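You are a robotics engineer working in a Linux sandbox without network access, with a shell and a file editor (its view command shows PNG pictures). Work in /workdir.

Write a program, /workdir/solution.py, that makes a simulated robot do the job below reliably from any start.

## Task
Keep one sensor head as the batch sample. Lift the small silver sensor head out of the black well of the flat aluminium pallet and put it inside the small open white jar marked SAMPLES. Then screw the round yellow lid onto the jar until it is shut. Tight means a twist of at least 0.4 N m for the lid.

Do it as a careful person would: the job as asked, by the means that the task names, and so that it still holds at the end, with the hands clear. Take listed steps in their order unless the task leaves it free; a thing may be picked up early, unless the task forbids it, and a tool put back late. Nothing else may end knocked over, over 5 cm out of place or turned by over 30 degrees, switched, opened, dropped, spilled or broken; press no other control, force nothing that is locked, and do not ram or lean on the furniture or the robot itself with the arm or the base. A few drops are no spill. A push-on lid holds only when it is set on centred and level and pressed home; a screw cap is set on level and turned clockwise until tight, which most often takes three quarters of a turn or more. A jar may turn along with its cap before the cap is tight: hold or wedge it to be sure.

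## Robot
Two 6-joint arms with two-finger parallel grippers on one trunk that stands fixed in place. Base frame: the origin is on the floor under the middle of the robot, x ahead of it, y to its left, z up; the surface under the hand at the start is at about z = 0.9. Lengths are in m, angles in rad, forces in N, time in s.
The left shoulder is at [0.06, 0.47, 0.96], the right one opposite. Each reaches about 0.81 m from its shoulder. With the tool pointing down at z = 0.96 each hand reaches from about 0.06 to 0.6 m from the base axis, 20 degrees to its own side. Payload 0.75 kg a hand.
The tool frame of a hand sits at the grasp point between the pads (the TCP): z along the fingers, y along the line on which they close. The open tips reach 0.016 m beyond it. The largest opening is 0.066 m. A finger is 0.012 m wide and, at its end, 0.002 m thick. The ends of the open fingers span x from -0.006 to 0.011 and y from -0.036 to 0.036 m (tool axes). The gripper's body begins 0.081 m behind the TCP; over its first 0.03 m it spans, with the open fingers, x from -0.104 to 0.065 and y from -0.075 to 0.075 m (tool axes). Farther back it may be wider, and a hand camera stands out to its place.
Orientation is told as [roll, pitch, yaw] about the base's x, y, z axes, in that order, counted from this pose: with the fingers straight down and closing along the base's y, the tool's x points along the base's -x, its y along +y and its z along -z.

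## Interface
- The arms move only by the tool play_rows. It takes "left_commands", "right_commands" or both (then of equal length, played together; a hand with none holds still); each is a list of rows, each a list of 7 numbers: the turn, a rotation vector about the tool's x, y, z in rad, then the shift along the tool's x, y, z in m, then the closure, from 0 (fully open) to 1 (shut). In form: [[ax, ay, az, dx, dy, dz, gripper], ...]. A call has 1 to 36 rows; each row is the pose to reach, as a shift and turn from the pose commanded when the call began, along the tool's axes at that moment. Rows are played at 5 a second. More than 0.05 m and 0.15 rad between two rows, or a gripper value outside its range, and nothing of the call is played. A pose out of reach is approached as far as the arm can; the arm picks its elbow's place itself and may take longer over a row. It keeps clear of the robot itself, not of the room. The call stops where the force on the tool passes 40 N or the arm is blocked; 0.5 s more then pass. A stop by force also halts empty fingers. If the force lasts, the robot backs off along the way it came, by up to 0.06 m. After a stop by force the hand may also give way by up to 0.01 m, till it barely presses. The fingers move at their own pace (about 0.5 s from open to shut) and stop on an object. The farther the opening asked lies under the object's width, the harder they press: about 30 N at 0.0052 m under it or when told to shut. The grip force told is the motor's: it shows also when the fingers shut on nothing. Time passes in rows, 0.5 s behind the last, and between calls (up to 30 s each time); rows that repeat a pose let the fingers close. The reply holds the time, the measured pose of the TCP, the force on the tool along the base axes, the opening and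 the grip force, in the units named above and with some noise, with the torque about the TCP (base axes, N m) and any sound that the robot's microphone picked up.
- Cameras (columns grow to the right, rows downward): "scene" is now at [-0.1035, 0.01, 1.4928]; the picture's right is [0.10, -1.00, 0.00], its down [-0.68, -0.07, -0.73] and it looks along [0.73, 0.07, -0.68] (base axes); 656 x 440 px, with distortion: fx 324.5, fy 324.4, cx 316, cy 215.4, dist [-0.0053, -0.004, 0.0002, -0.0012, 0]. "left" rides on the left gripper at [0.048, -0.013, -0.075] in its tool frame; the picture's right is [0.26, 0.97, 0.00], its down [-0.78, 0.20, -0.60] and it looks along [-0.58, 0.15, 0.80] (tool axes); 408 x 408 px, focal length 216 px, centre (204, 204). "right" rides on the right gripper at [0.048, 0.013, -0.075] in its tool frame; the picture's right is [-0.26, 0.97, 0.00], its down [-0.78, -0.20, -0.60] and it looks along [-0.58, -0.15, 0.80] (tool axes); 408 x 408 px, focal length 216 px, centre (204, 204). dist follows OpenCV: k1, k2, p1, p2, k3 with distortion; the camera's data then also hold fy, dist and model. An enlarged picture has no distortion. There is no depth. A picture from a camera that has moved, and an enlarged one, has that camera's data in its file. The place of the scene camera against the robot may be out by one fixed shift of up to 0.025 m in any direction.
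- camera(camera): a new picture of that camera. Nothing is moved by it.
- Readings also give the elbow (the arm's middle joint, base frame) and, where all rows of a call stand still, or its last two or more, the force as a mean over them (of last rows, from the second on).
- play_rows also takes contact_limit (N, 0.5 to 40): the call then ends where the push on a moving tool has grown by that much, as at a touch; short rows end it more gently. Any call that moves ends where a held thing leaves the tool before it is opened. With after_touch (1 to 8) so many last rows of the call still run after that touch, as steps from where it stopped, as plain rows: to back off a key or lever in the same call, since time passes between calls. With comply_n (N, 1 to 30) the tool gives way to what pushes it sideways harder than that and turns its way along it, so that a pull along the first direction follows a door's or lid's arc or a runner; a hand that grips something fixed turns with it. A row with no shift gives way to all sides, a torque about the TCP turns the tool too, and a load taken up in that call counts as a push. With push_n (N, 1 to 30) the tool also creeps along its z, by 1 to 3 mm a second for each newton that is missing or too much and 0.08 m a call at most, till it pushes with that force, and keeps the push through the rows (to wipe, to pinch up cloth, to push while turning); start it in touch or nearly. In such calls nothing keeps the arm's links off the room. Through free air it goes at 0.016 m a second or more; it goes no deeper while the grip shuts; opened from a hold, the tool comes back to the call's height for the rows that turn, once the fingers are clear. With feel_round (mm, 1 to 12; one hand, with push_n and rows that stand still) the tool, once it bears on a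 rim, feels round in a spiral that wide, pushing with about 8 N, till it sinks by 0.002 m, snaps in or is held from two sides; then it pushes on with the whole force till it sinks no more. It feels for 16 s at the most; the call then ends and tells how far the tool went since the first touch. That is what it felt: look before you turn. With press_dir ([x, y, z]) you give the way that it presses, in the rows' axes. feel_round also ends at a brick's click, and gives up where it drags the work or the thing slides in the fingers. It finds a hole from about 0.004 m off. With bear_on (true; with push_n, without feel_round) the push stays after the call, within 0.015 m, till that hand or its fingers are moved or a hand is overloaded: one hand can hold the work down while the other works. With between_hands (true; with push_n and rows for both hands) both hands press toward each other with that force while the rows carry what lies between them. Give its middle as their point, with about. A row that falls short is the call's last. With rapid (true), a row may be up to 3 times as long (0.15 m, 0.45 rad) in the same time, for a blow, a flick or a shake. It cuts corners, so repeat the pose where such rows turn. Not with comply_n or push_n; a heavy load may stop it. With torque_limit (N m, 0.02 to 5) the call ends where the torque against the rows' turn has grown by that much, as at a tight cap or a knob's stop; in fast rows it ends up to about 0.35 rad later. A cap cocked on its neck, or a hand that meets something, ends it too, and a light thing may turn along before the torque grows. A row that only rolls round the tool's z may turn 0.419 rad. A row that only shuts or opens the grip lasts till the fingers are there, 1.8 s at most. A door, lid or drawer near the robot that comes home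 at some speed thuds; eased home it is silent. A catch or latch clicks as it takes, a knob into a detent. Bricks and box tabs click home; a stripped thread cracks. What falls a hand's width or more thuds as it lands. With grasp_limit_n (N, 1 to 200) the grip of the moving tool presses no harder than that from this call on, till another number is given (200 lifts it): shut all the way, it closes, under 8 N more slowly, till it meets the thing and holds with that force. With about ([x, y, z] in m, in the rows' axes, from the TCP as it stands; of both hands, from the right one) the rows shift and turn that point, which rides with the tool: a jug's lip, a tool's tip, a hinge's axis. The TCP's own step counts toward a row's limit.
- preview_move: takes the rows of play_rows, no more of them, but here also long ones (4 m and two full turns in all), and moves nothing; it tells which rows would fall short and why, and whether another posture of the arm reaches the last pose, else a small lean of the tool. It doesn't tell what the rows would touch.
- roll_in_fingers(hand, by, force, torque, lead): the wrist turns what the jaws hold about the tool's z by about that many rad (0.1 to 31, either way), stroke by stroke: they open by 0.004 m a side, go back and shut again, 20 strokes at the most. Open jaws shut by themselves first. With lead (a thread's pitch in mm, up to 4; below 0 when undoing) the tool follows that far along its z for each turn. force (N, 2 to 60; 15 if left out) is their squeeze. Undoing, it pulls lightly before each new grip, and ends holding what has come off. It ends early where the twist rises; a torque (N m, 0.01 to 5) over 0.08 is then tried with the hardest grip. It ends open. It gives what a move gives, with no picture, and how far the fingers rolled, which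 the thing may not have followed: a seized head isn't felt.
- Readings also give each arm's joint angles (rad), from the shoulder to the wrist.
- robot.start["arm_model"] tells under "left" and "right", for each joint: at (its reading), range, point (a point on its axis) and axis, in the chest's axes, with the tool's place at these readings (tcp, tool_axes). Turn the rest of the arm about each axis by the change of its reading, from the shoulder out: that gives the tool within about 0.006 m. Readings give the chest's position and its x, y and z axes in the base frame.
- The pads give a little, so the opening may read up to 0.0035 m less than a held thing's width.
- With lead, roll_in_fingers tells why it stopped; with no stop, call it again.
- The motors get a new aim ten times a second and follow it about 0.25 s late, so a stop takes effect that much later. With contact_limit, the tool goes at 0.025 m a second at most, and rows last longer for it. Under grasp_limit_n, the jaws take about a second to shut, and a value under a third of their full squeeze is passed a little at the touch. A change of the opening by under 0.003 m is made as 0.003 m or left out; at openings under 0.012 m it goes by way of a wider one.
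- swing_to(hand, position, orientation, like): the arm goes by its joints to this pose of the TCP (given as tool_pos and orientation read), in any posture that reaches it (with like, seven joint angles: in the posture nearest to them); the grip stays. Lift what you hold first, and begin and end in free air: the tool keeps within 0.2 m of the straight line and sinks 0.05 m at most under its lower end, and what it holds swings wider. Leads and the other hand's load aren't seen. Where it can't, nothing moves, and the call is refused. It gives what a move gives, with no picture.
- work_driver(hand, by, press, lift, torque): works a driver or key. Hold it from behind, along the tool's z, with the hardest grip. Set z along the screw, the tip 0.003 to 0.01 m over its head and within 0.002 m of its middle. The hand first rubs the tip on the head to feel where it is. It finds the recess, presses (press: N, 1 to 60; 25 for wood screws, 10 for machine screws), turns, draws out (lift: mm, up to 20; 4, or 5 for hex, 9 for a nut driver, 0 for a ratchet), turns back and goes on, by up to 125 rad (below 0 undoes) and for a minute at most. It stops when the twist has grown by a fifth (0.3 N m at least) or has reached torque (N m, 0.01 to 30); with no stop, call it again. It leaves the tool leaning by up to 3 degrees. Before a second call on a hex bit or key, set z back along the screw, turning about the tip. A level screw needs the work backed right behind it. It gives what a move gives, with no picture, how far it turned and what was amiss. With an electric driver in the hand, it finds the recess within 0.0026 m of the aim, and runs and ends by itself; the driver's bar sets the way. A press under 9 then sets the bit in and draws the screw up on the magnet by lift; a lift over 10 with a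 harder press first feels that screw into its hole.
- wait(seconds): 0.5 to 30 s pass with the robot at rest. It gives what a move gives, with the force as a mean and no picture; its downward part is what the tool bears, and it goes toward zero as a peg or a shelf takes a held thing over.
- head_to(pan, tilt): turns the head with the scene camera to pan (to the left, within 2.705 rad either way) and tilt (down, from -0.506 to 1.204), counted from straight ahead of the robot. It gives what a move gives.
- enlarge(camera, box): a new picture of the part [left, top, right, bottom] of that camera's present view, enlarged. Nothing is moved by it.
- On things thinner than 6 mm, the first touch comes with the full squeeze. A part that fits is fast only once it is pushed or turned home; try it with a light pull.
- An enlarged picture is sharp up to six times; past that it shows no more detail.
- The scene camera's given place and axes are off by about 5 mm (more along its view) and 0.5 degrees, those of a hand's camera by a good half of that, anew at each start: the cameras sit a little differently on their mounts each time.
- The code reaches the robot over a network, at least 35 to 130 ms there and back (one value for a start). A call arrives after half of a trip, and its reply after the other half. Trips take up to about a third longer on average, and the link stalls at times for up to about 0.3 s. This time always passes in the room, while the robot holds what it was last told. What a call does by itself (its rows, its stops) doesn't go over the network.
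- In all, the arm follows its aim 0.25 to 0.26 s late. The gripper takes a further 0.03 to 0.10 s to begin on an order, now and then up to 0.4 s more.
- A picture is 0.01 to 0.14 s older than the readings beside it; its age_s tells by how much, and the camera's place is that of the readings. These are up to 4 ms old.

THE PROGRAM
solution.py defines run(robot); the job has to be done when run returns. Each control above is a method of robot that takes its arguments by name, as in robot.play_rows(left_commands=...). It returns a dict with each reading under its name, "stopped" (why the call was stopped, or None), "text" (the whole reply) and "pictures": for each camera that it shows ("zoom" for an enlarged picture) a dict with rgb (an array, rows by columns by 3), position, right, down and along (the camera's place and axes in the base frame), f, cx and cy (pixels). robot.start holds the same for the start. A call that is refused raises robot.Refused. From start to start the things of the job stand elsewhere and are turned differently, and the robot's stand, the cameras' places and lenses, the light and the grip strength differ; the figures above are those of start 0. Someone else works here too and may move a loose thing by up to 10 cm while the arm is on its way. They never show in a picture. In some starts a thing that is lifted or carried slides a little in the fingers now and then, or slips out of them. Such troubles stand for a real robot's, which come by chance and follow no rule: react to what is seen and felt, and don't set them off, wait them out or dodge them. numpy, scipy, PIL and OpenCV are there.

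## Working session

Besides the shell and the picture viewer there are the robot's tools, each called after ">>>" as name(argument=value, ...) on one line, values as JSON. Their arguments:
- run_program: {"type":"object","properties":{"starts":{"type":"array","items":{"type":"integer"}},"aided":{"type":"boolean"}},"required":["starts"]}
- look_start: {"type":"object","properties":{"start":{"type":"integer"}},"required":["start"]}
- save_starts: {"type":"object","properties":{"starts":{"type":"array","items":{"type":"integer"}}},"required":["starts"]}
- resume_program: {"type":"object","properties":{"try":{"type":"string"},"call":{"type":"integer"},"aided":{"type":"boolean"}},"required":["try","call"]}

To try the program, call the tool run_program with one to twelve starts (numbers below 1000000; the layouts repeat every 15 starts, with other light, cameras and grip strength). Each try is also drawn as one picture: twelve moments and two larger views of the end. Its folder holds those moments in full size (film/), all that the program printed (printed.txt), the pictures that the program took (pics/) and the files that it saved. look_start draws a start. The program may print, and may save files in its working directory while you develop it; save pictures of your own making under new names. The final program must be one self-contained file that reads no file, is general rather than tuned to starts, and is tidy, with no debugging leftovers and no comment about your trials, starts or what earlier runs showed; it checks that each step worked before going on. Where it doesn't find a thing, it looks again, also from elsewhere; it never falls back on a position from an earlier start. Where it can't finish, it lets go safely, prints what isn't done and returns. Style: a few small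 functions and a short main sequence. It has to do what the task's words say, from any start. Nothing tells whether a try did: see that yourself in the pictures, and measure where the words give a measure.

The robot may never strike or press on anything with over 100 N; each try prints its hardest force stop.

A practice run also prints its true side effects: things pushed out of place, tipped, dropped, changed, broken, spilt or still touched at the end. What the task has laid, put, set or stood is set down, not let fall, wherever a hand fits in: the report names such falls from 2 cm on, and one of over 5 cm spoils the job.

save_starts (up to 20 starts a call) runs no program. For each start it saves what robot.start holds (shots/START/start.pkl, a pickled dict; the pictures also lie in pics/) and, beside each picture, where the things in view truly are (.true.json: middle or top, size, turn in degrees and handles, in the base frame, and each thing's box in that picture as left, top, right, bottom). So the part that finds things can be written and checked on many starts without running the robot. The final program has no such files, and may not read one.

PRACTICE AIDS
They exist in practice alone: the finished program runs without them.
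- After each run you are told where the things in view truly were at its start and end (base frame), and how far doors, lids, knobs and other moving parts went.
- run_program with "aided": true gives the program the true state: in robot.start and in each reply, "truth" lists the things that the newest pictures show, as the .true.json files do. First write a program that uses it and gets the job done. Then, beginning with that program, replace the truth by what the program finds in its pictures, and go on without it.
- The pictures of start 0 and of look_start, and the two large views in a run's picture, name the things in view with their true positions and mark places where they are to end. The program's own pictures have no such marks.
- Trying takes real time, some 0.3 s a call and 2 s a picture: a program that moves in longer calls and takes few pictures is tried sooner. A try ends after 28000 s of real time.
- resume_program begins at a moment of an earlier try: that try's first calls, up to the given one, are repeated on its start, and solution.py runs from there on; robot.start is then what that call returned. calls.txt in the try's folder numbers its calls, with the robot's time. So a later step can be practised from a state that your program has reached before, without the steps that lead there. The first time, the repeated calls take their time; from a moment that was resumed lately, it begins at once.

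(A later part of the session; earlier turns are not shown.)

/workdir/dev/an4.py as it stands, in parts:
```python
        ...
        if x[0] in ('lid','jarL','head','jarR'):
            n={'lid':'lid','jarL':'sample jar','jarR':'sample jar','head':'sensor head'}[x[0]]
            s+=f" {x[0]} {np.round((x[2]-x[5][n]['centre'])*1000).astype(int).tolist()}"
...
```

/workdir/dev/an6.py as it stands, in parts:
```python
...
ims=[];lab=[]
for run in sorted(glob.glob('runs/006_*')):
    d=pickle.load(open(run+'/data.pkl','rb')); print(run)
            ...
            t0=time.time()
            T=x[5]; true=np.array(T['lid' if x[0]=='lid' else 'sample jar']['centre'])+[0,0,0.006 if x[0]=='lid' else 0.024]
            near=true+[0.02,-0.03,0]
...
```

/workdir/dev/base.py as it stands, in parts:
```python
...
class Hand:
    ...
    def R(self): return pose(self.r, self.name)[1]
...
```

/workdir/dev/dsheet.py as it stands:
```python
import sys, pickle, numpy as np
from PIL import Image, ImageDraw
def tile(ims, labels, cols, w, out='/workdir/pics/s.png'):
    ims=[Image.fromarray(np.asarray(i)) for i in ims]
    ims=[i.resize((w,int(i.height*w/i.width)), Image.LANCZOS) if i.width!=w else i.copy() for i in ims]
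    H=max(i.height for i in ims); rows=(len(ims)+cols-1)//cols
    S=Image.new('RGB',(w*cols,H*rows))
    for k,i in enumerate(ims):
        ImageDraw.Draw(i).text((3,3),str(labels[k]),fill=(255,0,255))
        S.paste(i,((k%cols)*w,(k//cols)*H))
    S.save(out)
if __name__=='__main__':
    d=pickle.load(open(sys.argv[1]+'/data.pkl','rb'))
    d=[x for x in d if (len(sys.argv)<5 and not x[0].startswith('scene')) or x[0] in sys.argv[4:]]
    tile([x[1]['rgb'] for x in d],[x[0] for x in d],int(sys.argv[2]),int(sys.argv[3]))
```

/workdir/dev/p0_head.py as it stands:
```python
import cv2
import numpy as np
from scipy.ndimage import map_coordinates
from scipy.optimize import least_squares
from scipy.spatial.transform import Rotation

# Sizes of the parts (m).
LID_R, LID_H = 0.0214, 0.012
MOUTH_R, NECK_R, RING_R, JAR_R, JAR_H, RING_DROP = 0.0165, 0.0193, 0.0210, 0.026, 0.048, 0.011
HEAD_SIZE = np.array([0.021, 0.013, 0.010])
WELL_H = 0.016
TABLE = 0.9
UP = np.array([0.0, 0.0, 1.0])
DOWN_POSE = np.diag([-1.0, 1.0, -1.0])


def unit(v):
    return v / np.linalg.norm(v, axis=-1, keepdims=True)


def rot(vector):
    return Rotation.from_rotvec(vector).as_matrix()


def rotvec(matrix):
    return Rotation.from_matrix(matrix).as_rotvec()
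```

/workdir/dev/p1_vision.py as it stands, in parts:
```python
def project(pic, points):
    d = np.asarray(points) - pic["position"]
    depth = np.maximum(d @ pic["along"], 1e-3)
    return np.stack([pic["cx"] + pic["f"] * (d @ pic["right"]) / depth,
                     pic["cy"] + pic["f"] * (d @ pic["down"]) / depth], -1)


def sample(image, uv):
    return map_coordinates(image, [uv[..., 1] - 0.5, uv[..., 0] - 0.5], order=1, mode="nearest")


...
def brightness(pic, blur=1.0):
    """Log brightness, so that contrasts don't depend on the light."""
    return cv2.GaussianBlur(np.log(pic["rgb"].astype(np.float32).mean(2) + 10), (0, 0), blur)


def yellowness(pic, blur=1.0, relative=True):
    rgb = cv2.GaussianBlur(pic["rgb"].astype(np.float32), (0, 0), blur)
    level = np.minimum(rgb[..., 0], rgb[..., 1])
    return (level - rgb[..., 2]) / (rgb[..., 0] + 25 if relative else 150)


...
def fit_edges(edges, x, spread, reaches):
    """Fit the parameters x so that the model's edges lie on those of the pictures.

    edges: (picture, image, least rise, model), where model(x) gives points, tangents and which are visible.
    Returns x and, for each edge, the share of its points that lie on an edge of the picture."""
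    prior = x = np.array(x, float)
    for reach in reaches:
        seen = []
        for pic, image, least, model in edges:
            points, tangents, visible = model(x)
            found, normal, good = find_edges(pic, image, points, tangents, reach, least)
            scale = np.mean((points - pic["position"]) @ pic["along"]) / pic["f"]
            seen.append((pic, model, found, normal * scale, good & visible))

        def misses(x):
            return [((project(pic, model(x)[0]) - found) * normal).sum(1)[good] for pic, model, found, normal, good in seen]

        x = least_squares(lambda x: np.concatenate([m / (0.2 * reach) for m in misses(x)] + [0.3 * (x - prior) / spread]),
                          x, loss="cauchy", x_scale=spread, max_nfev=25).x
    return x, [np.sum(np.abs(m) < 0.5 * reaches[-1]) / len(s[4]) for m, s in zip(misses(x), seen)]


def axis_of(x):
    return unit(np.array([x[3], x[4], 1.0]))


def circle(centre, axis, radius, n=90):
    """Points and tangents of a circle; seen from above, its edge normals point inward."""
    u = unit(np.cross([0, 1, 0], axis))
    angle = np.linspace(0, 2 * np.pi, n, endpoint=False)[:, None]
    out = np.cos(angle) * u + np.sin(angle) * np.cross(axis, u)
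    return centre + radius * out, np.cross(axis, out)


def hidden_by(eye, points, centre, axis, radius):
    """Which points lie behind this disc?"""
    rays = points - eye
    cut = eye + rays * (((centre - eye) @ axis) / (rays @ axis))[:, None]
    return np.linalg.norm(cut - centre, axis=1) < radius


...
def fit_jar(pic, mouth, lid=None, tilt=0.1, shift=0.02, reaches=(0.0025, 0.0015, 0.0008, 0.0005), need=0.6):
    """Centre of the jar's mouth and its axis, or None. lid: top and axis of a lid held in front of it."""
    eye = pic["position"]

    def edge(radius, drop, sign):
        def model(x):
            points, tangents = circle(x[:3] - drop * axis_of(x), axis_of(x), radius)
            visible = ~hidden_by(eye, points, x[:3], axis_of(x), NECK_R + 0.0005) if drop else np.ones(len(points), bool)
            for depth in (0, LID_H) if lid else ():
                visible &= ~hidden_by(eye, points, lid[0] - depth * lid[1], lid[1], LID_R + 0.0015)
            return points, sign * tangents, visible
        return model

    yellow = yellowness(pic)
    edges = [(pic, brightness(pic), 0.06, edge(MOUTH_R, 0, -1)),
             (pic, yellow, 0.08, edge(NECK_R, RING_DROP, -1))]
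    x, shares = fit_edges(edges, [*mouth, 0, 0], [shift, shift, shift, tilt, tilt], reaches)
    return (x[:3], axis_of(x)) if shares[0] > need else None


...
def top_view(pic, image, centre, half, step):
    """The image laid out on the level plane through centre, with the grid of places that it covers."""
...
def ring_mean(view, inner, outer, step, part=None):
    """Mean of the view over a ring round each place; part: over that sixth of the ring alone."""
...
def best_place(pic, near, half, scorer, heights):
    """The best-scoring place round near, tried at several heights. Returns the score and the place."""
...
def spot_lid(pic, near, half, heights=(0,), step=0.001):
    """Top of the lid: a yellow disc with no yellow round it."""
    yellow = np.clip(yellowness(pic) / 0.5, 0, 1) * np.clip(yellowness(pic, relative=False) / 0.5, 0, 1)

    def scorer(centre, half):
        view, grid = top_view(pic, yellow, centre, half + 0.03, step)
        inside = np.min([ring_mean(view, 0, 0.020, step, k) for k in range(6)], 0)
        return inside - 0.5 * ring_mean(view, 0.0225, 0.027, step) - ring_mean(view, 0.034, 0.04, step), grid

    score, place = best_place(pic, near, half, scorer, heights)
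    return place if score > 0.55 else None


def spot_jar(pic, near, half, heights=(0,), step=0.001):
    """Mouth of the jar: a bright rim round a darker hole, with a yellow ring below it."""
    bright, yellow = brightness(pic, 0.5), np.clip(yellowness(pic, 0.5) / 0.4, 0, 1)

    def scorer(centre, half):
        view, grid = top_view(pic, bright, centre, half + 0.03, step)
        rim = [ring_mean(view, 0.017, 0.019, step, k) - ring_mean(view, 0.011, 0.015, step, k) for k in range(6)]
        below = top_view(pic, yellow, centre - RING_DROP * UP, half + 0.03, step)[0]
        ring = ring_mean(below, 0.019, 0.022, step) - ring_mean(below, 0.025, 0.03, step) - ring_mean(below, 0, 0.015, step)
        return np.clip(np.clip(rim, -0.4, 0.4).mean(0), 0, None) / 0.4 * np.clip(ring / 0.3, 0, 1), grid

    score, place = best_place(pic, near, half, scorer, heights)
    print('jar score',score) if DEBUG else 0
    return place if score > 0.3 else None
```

View /workdir/pics/s.png

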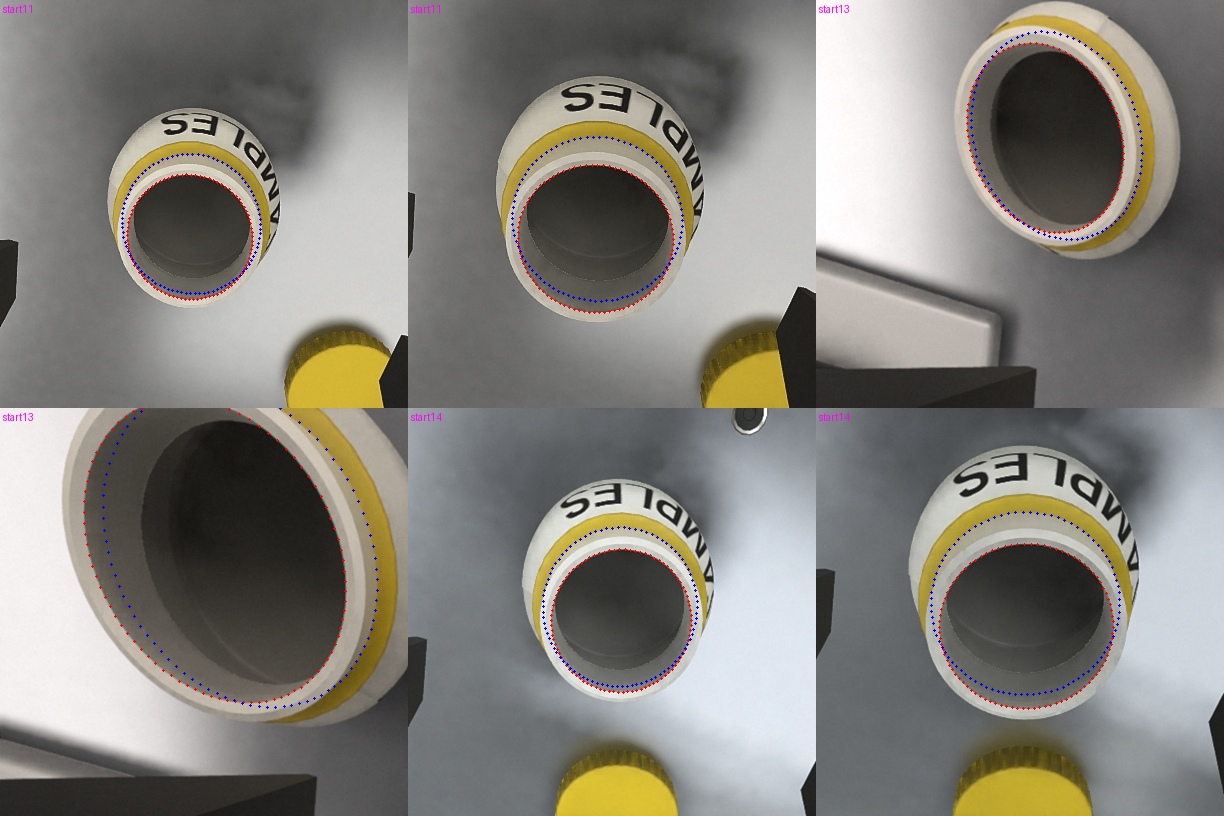

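```bash
cd /workdir; sed -i 's/^LID_R, LID_H = 0.0214/LID_R, LID_H = 0.0217/' dev/p0_head.py; cat > dev/common.py <<'EOF'
import sys, glob, pickle, time; sys.path.insert(0,'/workdir/dev')
DEBUG=False
exec(open('/workdir/dev/p0_head.py').read()+open('/workdir/dev/p1_vision.py').read())
from dsheet import tile
np.set_printoptions(precision=1, suppress=True, linewidth=200)
def intool(pic,p,R):
    q=dict(pic); q['position']=R.T@(pic['position']-p)
    for k in ('right','down','along'): q[k]=R.T@pic[k]
    return q
def draw(im,pic,P,col=(255,0,0)):
    for u in project(pic,P): cv2.circle(im,(int(u[0]),int(u[1])),1,col,-1)
EOF
cat > dev/an7.py <<'EOF'
from common import *
ims=[];lab=[];out=[]
for run in sorted(glob.glob('runs/006_*')):
    d=pickle.load(open(run+'/data.pkl','rb'))
    for full,x in zip(d,d[1:]):
        if x[0] in('jarL','jarR'):
            true=np.array(x[5]['sample jar']['centre'])+[0,0,0.024]
            c=spot_jar(full[1],true,0.05,(-0.012,-0.006,0,0.006,0.012))
            f=None if c is None else fit_jar(x[1],c)
            if f is None: continue
            pic=x[1]; eye=pic['position']
            if x[0]=='jarR':
                im=pic['rgb'].copy(); draw(im,pic,circle(f[0],f[1],MOUTH_R,30)[0]); u=project(pic,f[0]).astype(int)
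                ims.append(im[max(u[1]-100,0):u[1]+100,max(u[0]-100,0):u[0]+100]); lab.append(run[-7:]); continue
            def edge(i,j,sign,hid):
                def model(x):
                    r=MOUTH_R if i is None else x[i]; dr=0 if j is None else x[j]
                    P,T=circle(x[:3]-dr*axis_of(x),axis_of(x),r,180)
                    return P,sign*T,(~hidden_by(eye,P,x[:3],axis_of(x),NECK_R+.0005) if hid else True)
                return model
            y=yellowness(pic)
            E=[(pic,brightness(pic),.06,edge(None,None,-1,0)),(pic,y,.08,edge(5,6,-1,1)),(pic,y,.08,edge(7,8,1,1))]
            x,sh=fit_edges(E,[*f[0],*f[1][:2],.0193,.011,.021,.013],[.02]*3+[.1,.1]+[.005]*4,(.002,.001,.0005,.0004))
            print(run[-7:],np.round(x[5:]*1000,2).tolist(),np.degrees(x[3:5]),np.round(sh,2).tolist())
tile(ims,lab,5,300)
EOF
python3 dev/an7.py
```

```text
start11 [19.16, 11.96, 22.12, 12.81] [-2.3 -0.9] [0.96, 0.34, 0.53]
start11 [19.16, 11.57, 22.1, 12.7] [-2.1 -0.9] [0.97, 0.36, 0.54]
start13 [19.17, 11.58, 21.96, 12.22] [ 0.3 -1.7] [0.97, 0.27, 0.58]
start13 [19.18, 11.32, 22.0, 12.56] [ 0.3 -1.2] [0.88, 0.27, 0.39]
start14 [19.26, 11.42, 22.08, 12.85] [-0.7 -0.6] [0.97, 0.31, 0.54]
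start14 [19.19, 11.47, 22.07, 12.69] [-0.5 -0.5] [0.98, 0.34, 0.51]
_start2 [19.29, 11.45, 22.11, 12.76] [-1.3 -5.4] [0.97, 0.38, 0.52]
_start2 [19.23, 11.57, 22.07, 12.92] [-1.3 -5.3] [0.98, 0.4, 0.52]
_start4 [19.14, 11.5, 22.08, 12.37] [-3.1 -2.6] [0.97, 0.3, 0.51]
_start4 [19.15, 11.33, 22.03, 12.89] [-3.3 -2.8] [1.0, 0.36, 0.47]
_start6 [19.14, 11.37, 22.03, 13.08] [-1.7  2.9] [0.64, 0.48, 0.53]
_start9 [19.33, 11.47, 22.06, 12.98] [ 0.7 -4.2] [0.98, 0.4, 0.54]
_start9 [19.27, 11.43, 22.0, 13.11] [ 0.7 -4.3] [1.0, 0.43, 0.5]
```

View /workdir/pics/s.png

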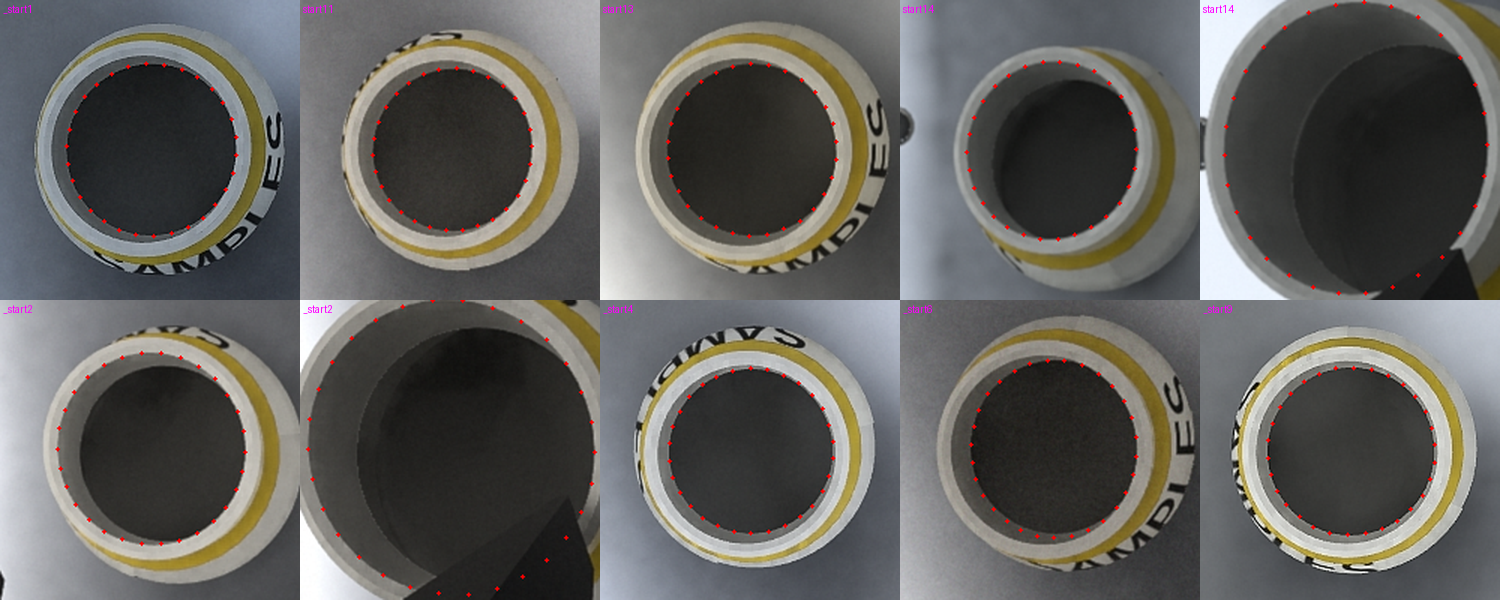

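```bash
cd /workdir; python3 - <<'EOF'
import re
s=open('dev/p0_head.py').read()
s=s.replace("MOUTH_R, NECK_R, RING_R, JAR_R, JAR_H, RING_DROP = 0.0165, 0.0193, 0.0210, 0.026, 0.048, 0.011","MOUTH_R, NECK_R, RING_R, JAR_R, JAR_H = 0.0165, 0.0192, 0.022, 0.026, 0.048\nRING_DROP, RING_EDGE_DROP = 0.0115, 0.0128")
open('dev/p0_head.py','w').write(s)
s=open('dev/p1_vision.py').read()
s=s.replace("""    yellow = yellowness(pic)
    edges = [(pic, brightness(pic), 0.06, edge(MOUTH_R, 0, -1)),
             (pic, yellow, 0.08, edge(NECK_R, RING_DROP, -1))]
""","""    yellow, bright = yellowness(pic), brightness(pic)
    white = np.percentile(sample(bright, project(pic, circle(mouth, UP, 0.018)[0])), 85)
    edges = [(pic, np.exp(2 * np.minimum(bright - white, 0.15)), 0.05, edge(MOUTH_R, 0, -1)),
             (pic, yellow, 0.08, edge(NECK_R, RING_DROP, -1)),
             (pic, yellow, 0.08, edge(RING_R, RING_EDGE_DROP, 1))]
""")
s=s.replace("    print('jar score',score) if DEBUG else 0\n","    if DEBUG: print('jar score',score)\n")
s=s.replace("    return place if score > 0.55 else None","    if DEBUG: print('lid score',score)\n    return place if score > 0.55 else None")
s+='''def spot_head(pic, near, half, heights=(0,), step=0.001):
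    """Top of the sensor head: a small bright thing with the black well all round it."""
    bright = brightness(pic, 0.5)

    def scorer(centre, half):
        view, grid = top_view(pic, bright, centre, half + 0.02, step)
        around = np.sort([ring_mean(view, 0.015, 0.02, step, k) for k in range(6)], 0)[-2:].mean(0)
        return ring_mean(view, 0, 0.007, step) - around, grid

    score, place = best_place(pic, near, half, scorer, heights)
    if DEBUG: print('head score',score)
    return place if score > 0.35 else None


def outline_head(pic, top, step=0.0002):
    """Centre of the sensor head's top and the direction of its length, or None."""
    view, grid = top_view(pic, brightness(pic), top, 0.022, step)
    level = cv2.threshold((view * 40).astype(np.uint8), 0, 1, cv2.THRESH_OTSU)[1]
    level = cv2.morphologyEx(level, cv2.MORPH_CLOSE, np.ones((7, 7), np.uint8))
    for contour in cv2.findContours(level, cv2.RETR_EXTERNAL, cv2.CHAIN_APPROX_NONE)[0]:
        corners = cv2.boxPoints(cv2.minAreaRect(contour))[:, ::-1] * step + grid[0, 0, :2]
        short, long = sorted([corners[1] - corners[0], corners[2] - corners[1]], key=np.linalg.norm)
        if DEBUG and np.linalg.norm(long)>0.01: print(np.linalg.norm(long)*1000,np.linalg.norm(short)*1000)
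        if 0.017 < np.linalg.norm(long) < 0.028 and 0.009 < np.linalg.norm(short) < 0.019:
            return np.array([*corners.mean(0), top[2]]), unit(np.array([*long, 0.0]))
    return None


'''
open('dev/p1_vision.py','w').write(s)
EOF
cat > dev/an8.py <<'EOF'
from common import *
import common
for run in sorted(glob.glob('runs/006_*')):
    d=pickle.load(open(run+'/data.pkl','rb')); s=run[-7:]
    for full,x in zip(d,d[1:]):
        if x[0]=='jarR' and x[4]>0.06:
            true=np.array(x[5]['sample jar']['centre'])+[0,0,0.024]
            c=spot_jar(full[1],true,0.1,(-0.012,-0.006,0,0.006,0.012))
            f=None if c is None else fit_jar(x[1],c)
            s+=f" jar {None if f is None else ((f[0]-true)*1000, np.degrees(f[1][:2]))}".replace('array','')
        if x[0]=='head':
            true=np.array(x[5]['sensor head']['centre'])+[0,0,0.005]
            c=spot_head(full[1],true,0.1)
            f=None if c is None else outline_head(x[1],c)
            s+=f" head {None if f is None else ((f[0]-true)[:2]*1000, round(np.degrees(np.arctan2(f[1][1],f[1][0]))%180))}".replace('array','')
    print(s)
import json
for st in range(15):
    pic=pickle.load(open(f'shots/{st}/start.pkl','rb'))['pictures']['scene']
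    T={t['name']:np.array(t['centre']) for t in json.load(open(f'shots/{st}/pics/000_scene.true.json'))['things']}
    s=f'{st}'; t0=time.time()
    for n,fn,z in (('lid',spot_lid,.912),('sample jar',spot_jar,.948),('sensor head',spot_head,.926)):
        c=fn(pic,np.array([0.42,0,z]),0.26,step=0.0015)
        s+=f" {n} {None if c is None or n not in T else (c-T[n])[:2]*1000}"
    print(s, round(time.time()-t0,1))
EOF
python3 dev/an8.py
```

```text
_start1 head (([4.4, 4.3]), 90) head None jar (([ 5. ,  5.7, -0. ]), ([-1. ,  0.8]))
start11 head (([-1.1, -0. ]), 88) head None jar (([  0.4,   1.9, -10.1]), ([-1.2,  1.8]))
start13 head None head (([-2.5, -1.9]), 94) jar (([ 1.9, -6.6, -9.1]), ([-1.6,  4.8]))
start14 head None head (([-3.7, -2.2]), 86) jar (([  3.6,   1.4, -10.7]), ([-2.7,  3.7]))
_start2 head (([-5.3, -2.2]), 86) head (([-1.8, -3.4]), 86) jar (([-7.3, -3. , -1.6]), ([ 6.5, -1.2]))
_start4 head (([-0. , -1.6]), 87) head None jar (([-2.6, -1.6, -5.7]), ([ 2.7, -0.7]))
_start6 head None head (([ 1.9, -0.3]), 91) jar (([ 3.7,  2.8, -2.1]), ([-3.,  1.]))
_start9 head None head (([-0.9,  0.4]), 87) jar (([-3.6,  0.3, -1. ]), ([ 2.7, -0.4]))
0 lid [ 9.5 -8. ] sample jar [16.5 -5. ] sensor head [15. -7.] 0.3
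1 lid [ 11.  -16.5] sample jar [ 16.5 -15. ] sensor head [ 16.5 -15.5] 0.4
2 lid [-31.  14.] sample jar [-24.5  16.5] sensor head [-28.5  16.5] 0.3
3 lid [-19.  -12.5] sample jar [-13.5 -11. ] sensor head [-15.  -11.5] 0.3
4 lid [-28.5  -3. ] sample jar [-22.  -2.] sensor head [-26.   -3.5] 0.3
5 lid [-19. -23.] sample jar [-15.  -20.5] sensor head [-16.5 -23.5] 0.3
6 lid [-14.5 -25. ] sample jar [-10.5 -22.5] sensor head [-13.5 -24. ] 0.3
7 lid [-4.  -9.5] sample jar [ 2. -6.] sensor head [-4.5 -4. ] 0.3
8 lid [-16.   10.5] sample jar [-10.  12.] sensor head [-15.  13.] 0.3
9 lid [-7. 14.] sample jar [ 0.5 14.5] sensor head [ 1.5 16.5] 0.3
10 lid [-30.   -3.5] sample jar [-21.5   0. ] sensor head [-24.5   0.5] 0.3
11 lid [-28.  13.] sample jar None sensor head [-25.5  15.5] 0.3
12 lid [-37. -19.] sample jar [-31.  -16.5] sensor head [-37.5 -15. ] 0.3
13 lid [-1.   4.5] sample jar None sensor head [6.  5.5] 0.3
14 lid [ 9.5 -5. ] sample jar [12. -4.] sensor head [13.5 -2.5] 0.3
```

```bash
cd /workdir; cat > dev/an8.py <<'EOF'
from common import *
import common
common.DEBUG=True
for run in sorted(glob.glob('runs/006_*'))[:3]:
    d=pickle.load(open(run+'/data.pkl','rb')); s=run[-7:]
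    for full,x in zip(d,d[1:]):
        if x[0]=='head':
            true=np.array(x[5]['sensor head']['centre'])+[0,0,0.005]
            c=spot_head(full[1],true,0.1); print((c-true)*1000)
            f=None if c is None else outline_head(x[1],c)
EOF
python3 dev/an8.py
```

```text
head score 0.8289275
[4. 0. 0.]
20.19999735057354 13.599999248981476
head score 0.77465105
[-95. -50.   0.]
43.79999399781242 43.7999926507473
head score 0.78754044
[-2. -3.  0.]
18.898417715883646 12.638081658462111
head score 1.1852827
[-87. -49.   0.]
43.79999399781242 43.7999926507473
head score 1.090735
[-120.  -63.    0.]
43.79999399781242 43.7999926507473
head score 0.6873636
[-3. -6.  0.]
19.362217688943 13.049540160355068
```

```bash
cd /workdir; ls; ls dev runs; wc -l dev/*.py; cat dev/base.py
```

```text
dev
pics
runs
shots
solution.py
start0
dev:
an1.py
an2.py
an3.py
an4.py
an5.py
an6.py
an7.py
an8.py
base.py
common.py
dsheet.py
p0_head.py
p1_vision.py
sheet.py

runs:
002_start10
003_start10
004_start10
005_start0
006_start1
006_start11
006_start13
006_start14
006_start2
006_start4
006_start6
006_start9
   10 dev/an1.py
   32 dev/an2.py
   10 dev/an3.py
   13 dev/an4.py
   56 dev/an5.py
   31 dev/an6.py
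   25 dev/an7.py
   10 dev/an8.py
   98 dev/base.py
   11 dev/common.py
   15 dev/dsheet.py
   29 dev/p0_head.py
  231 dev/p1_vision.py
   15 dev/sheet.py
  586 total
import numpy as np, pickle, os, time
from scipy.spatial.transform import Rotation as Rot
R0 = np.diag([-1.0, 1.0, -1.0])
np.set_printoptions(precision=4, suppress=True, linewidth=160)
def pose(r, h):
    return np.array(r[h+'_tool_pos']), Rot.from_euler('xyz', r[h+'_orientation']).as_matrix() @ R0
def euler(R):
    return Rot.from_matrix(R @ R0).as_euler('xyz')
def project(pic, p):
    d = np.asarray(p) - pic['position']
    z = d @ pic['along']
    return np.array([pic['cx'] + pic['f'] * (d @ pic['right']) / z, pic['cy'] + pic['f'] * (d @ pic['down']) / z])
def rows_to(p, R, p1, R1, grip, step=0.03, turn=0.12, hold=0):
    d = R.T @ (p1 - p); w = Rot.from_matrix(R.T @ R1).as_rotvec()
    n = int(max(1, np.ceil(np.linalg.norm(d) / step), np.ceil(np.linalg.norm(w) / turn)))
    rows = [[*(w * k / n), *(d * k / n), grip] for k in range(1, n + 1)]
    return [[float(v) for v in r] for r in rows + rows[-1:] * hold]
J6 = [0, 1, 3, 4, 5, 6]
class Kin:
    def __init__(self, start, h):
        m = start['arm_model'][h]
        A = np.array(start['chest axes']).T; o = np.array(start['chest position'])
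        self.q0 = np.array(m['at'])[J6]; self.rng = np.array(m['range'])[J6]
        self.pt = np.array(m['point'])[J6] @ A.T + o; self.ax = np.array(m['axis'])[J6] @ A.T
        self.ax /= np.linalg.norm(self.ax, axis=1)[:, None]
        self.p0 = A @ m['tcp'] + o; self.R0 = Rot.from_matrix(A @ np.array(m['tool_axes']).T).as_matrix()
    def fk(self, q, jac=False):
        R = np.eye(3); t = np.zeros(3); axes = []; pts = []
        for a, p, d in zip(self.ax, self.pt, q - self.q0):
            axes.append(R @ a); pts.append(R @ p + t)
            Q = Rot.from_rotvec(a * d).as_matrix()
            t = t + R @ (p - Q @ p); R = R @ Q
        p = R @ self.p0 + t
        if jac:
            return p, R @ self.R0, np.array([[*np.cross(a, p - o), *a] for a, o in zip(axes, pts)]).T
        return p, R @ self.R0
    def ik(self, p, R, q):
        q = np.array(q, float)
        for _ in range(60):
            p1, R1, J = self.fk(q, True)
            e = np.r_[p - p1, Rot.from_matrix(R @ R1.T).as_rotvec()]
            if np.abs(e).max() < 1e-6: break
            d = np.linalg.solve(J.T @ J + 1e-6 * np.eye(6), J.T @ e)
            q += d * min(1, 0.3 / np.abs(d).max())
        return q
class Log:
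    def __init__(self, robot):
        self.robot = robot; self.start = robot.start; self.Refused = robot.Refused; self.log = [('start', {}, {k: v for k, v in robot.start.items() if k != 'pictures'})]
    def __getattr__(self, name):
        def call(**kw):
            r = getattr(self.robot, name)(**kw)
            self.log.append((name, kw, {k: v for k, v in r.items() if k != 'pictures'}))
            return r
        return call
    def save(self):
        pickle.dump(self.log, open('log.pkl', 'wb'))
def rot(v): return Rot.from_rotvec(v).as_matrix()
def attitude(yaw, lean=0.0):
    """tool -x points to azimuth yaw; lean>0 tips the fingers toward tool +x (small camera on top)"""
    return rot([0, 0, yaw]) @ R0 @ rot([0, lean, 0])
class Hand:
    def __init__(self, robot, name):
        self.robot, self.name, self.grip = robot, name, 0.0
        self.r = robot.start
        self.cp, self.cR = pose(self.r, name)
    @property
    def p(self): return pose(self.r, self.name)[0]
    @property
    def R(self): return pose(self.r, self.name)[1]
    def __getitem__(self, k): return self.r[self.name + '_' + k]
    def show(self, tag=''):
        print(f"{tag} {self.name} t={self.r['t']} p={self.p} dz={1000*(self.p-self.cp).round(4)} ori={self['orientation']} F={self['force']} M={self['moment']} w={self['width']} g={self['grasp_force']} q={self['joint angles']} stop={self.r['stopped']}")
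    def move(self, p=None, R=None, grip=None, step=0.03, turn=0.12, hold=1, **kw):
        p = self.cp if p is None else np.array(p, float); R = self.cR if R is None else R
        if grip is not None: self.grip = grip
        rows = rows_to(self.cp, self.cR, p, R, self.grip, step, turn, hold)
        assert len(rows) <= 36, len(rows)
        self.r = self.robot.play_rows(**{self.name + '_commands': rows}, **kw)
        if self.r['stopped']:
            self.cp, self.cR = self.p, self.R
        else:
            self.cp, self.cR = p, R
    def settle(self, p, R, n=3, tol=0.0007, z=True):
        for _ in range(n):
            e = np.array(p) - self.p; w = Rot.from_matrix(R @ self.R.T).as_rotvec()
            if not z: e[2] = 0
            if np.abs(e[:2]).max() < tol and abs(e[2]) < 0.002 and np.abs(w).max() < 0.012: break
            self.move(self.cp + e, rot(w) @ self.cR, hold=0)
    def swing(self, p, R, **kw):
        self.r = self.robot.swing_to(hand=self.name, position=[float(v) for v in p], orientation=[float(v) for v in euler(R)], **kw)
        self.cp, self.cR = np.array(p, float), R
    def snap(self):
        return self.robot.camera(camera=self.name)['pictures'][self.name]
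    def zoom(self, uv, half):
        u, v = np.clip(uv, half, 408 - half)
        return self.robot.enlarge(camera=self.name, box=[int(u - half), int(v - half), int(u - half) + 2 * half, int(v - half) + 2 * half])['pictures']['zoom']
def truth(r):
    return {t['name']: t for t in r['truth']} if isinstance(r['truth'], list) else r['truth']
```

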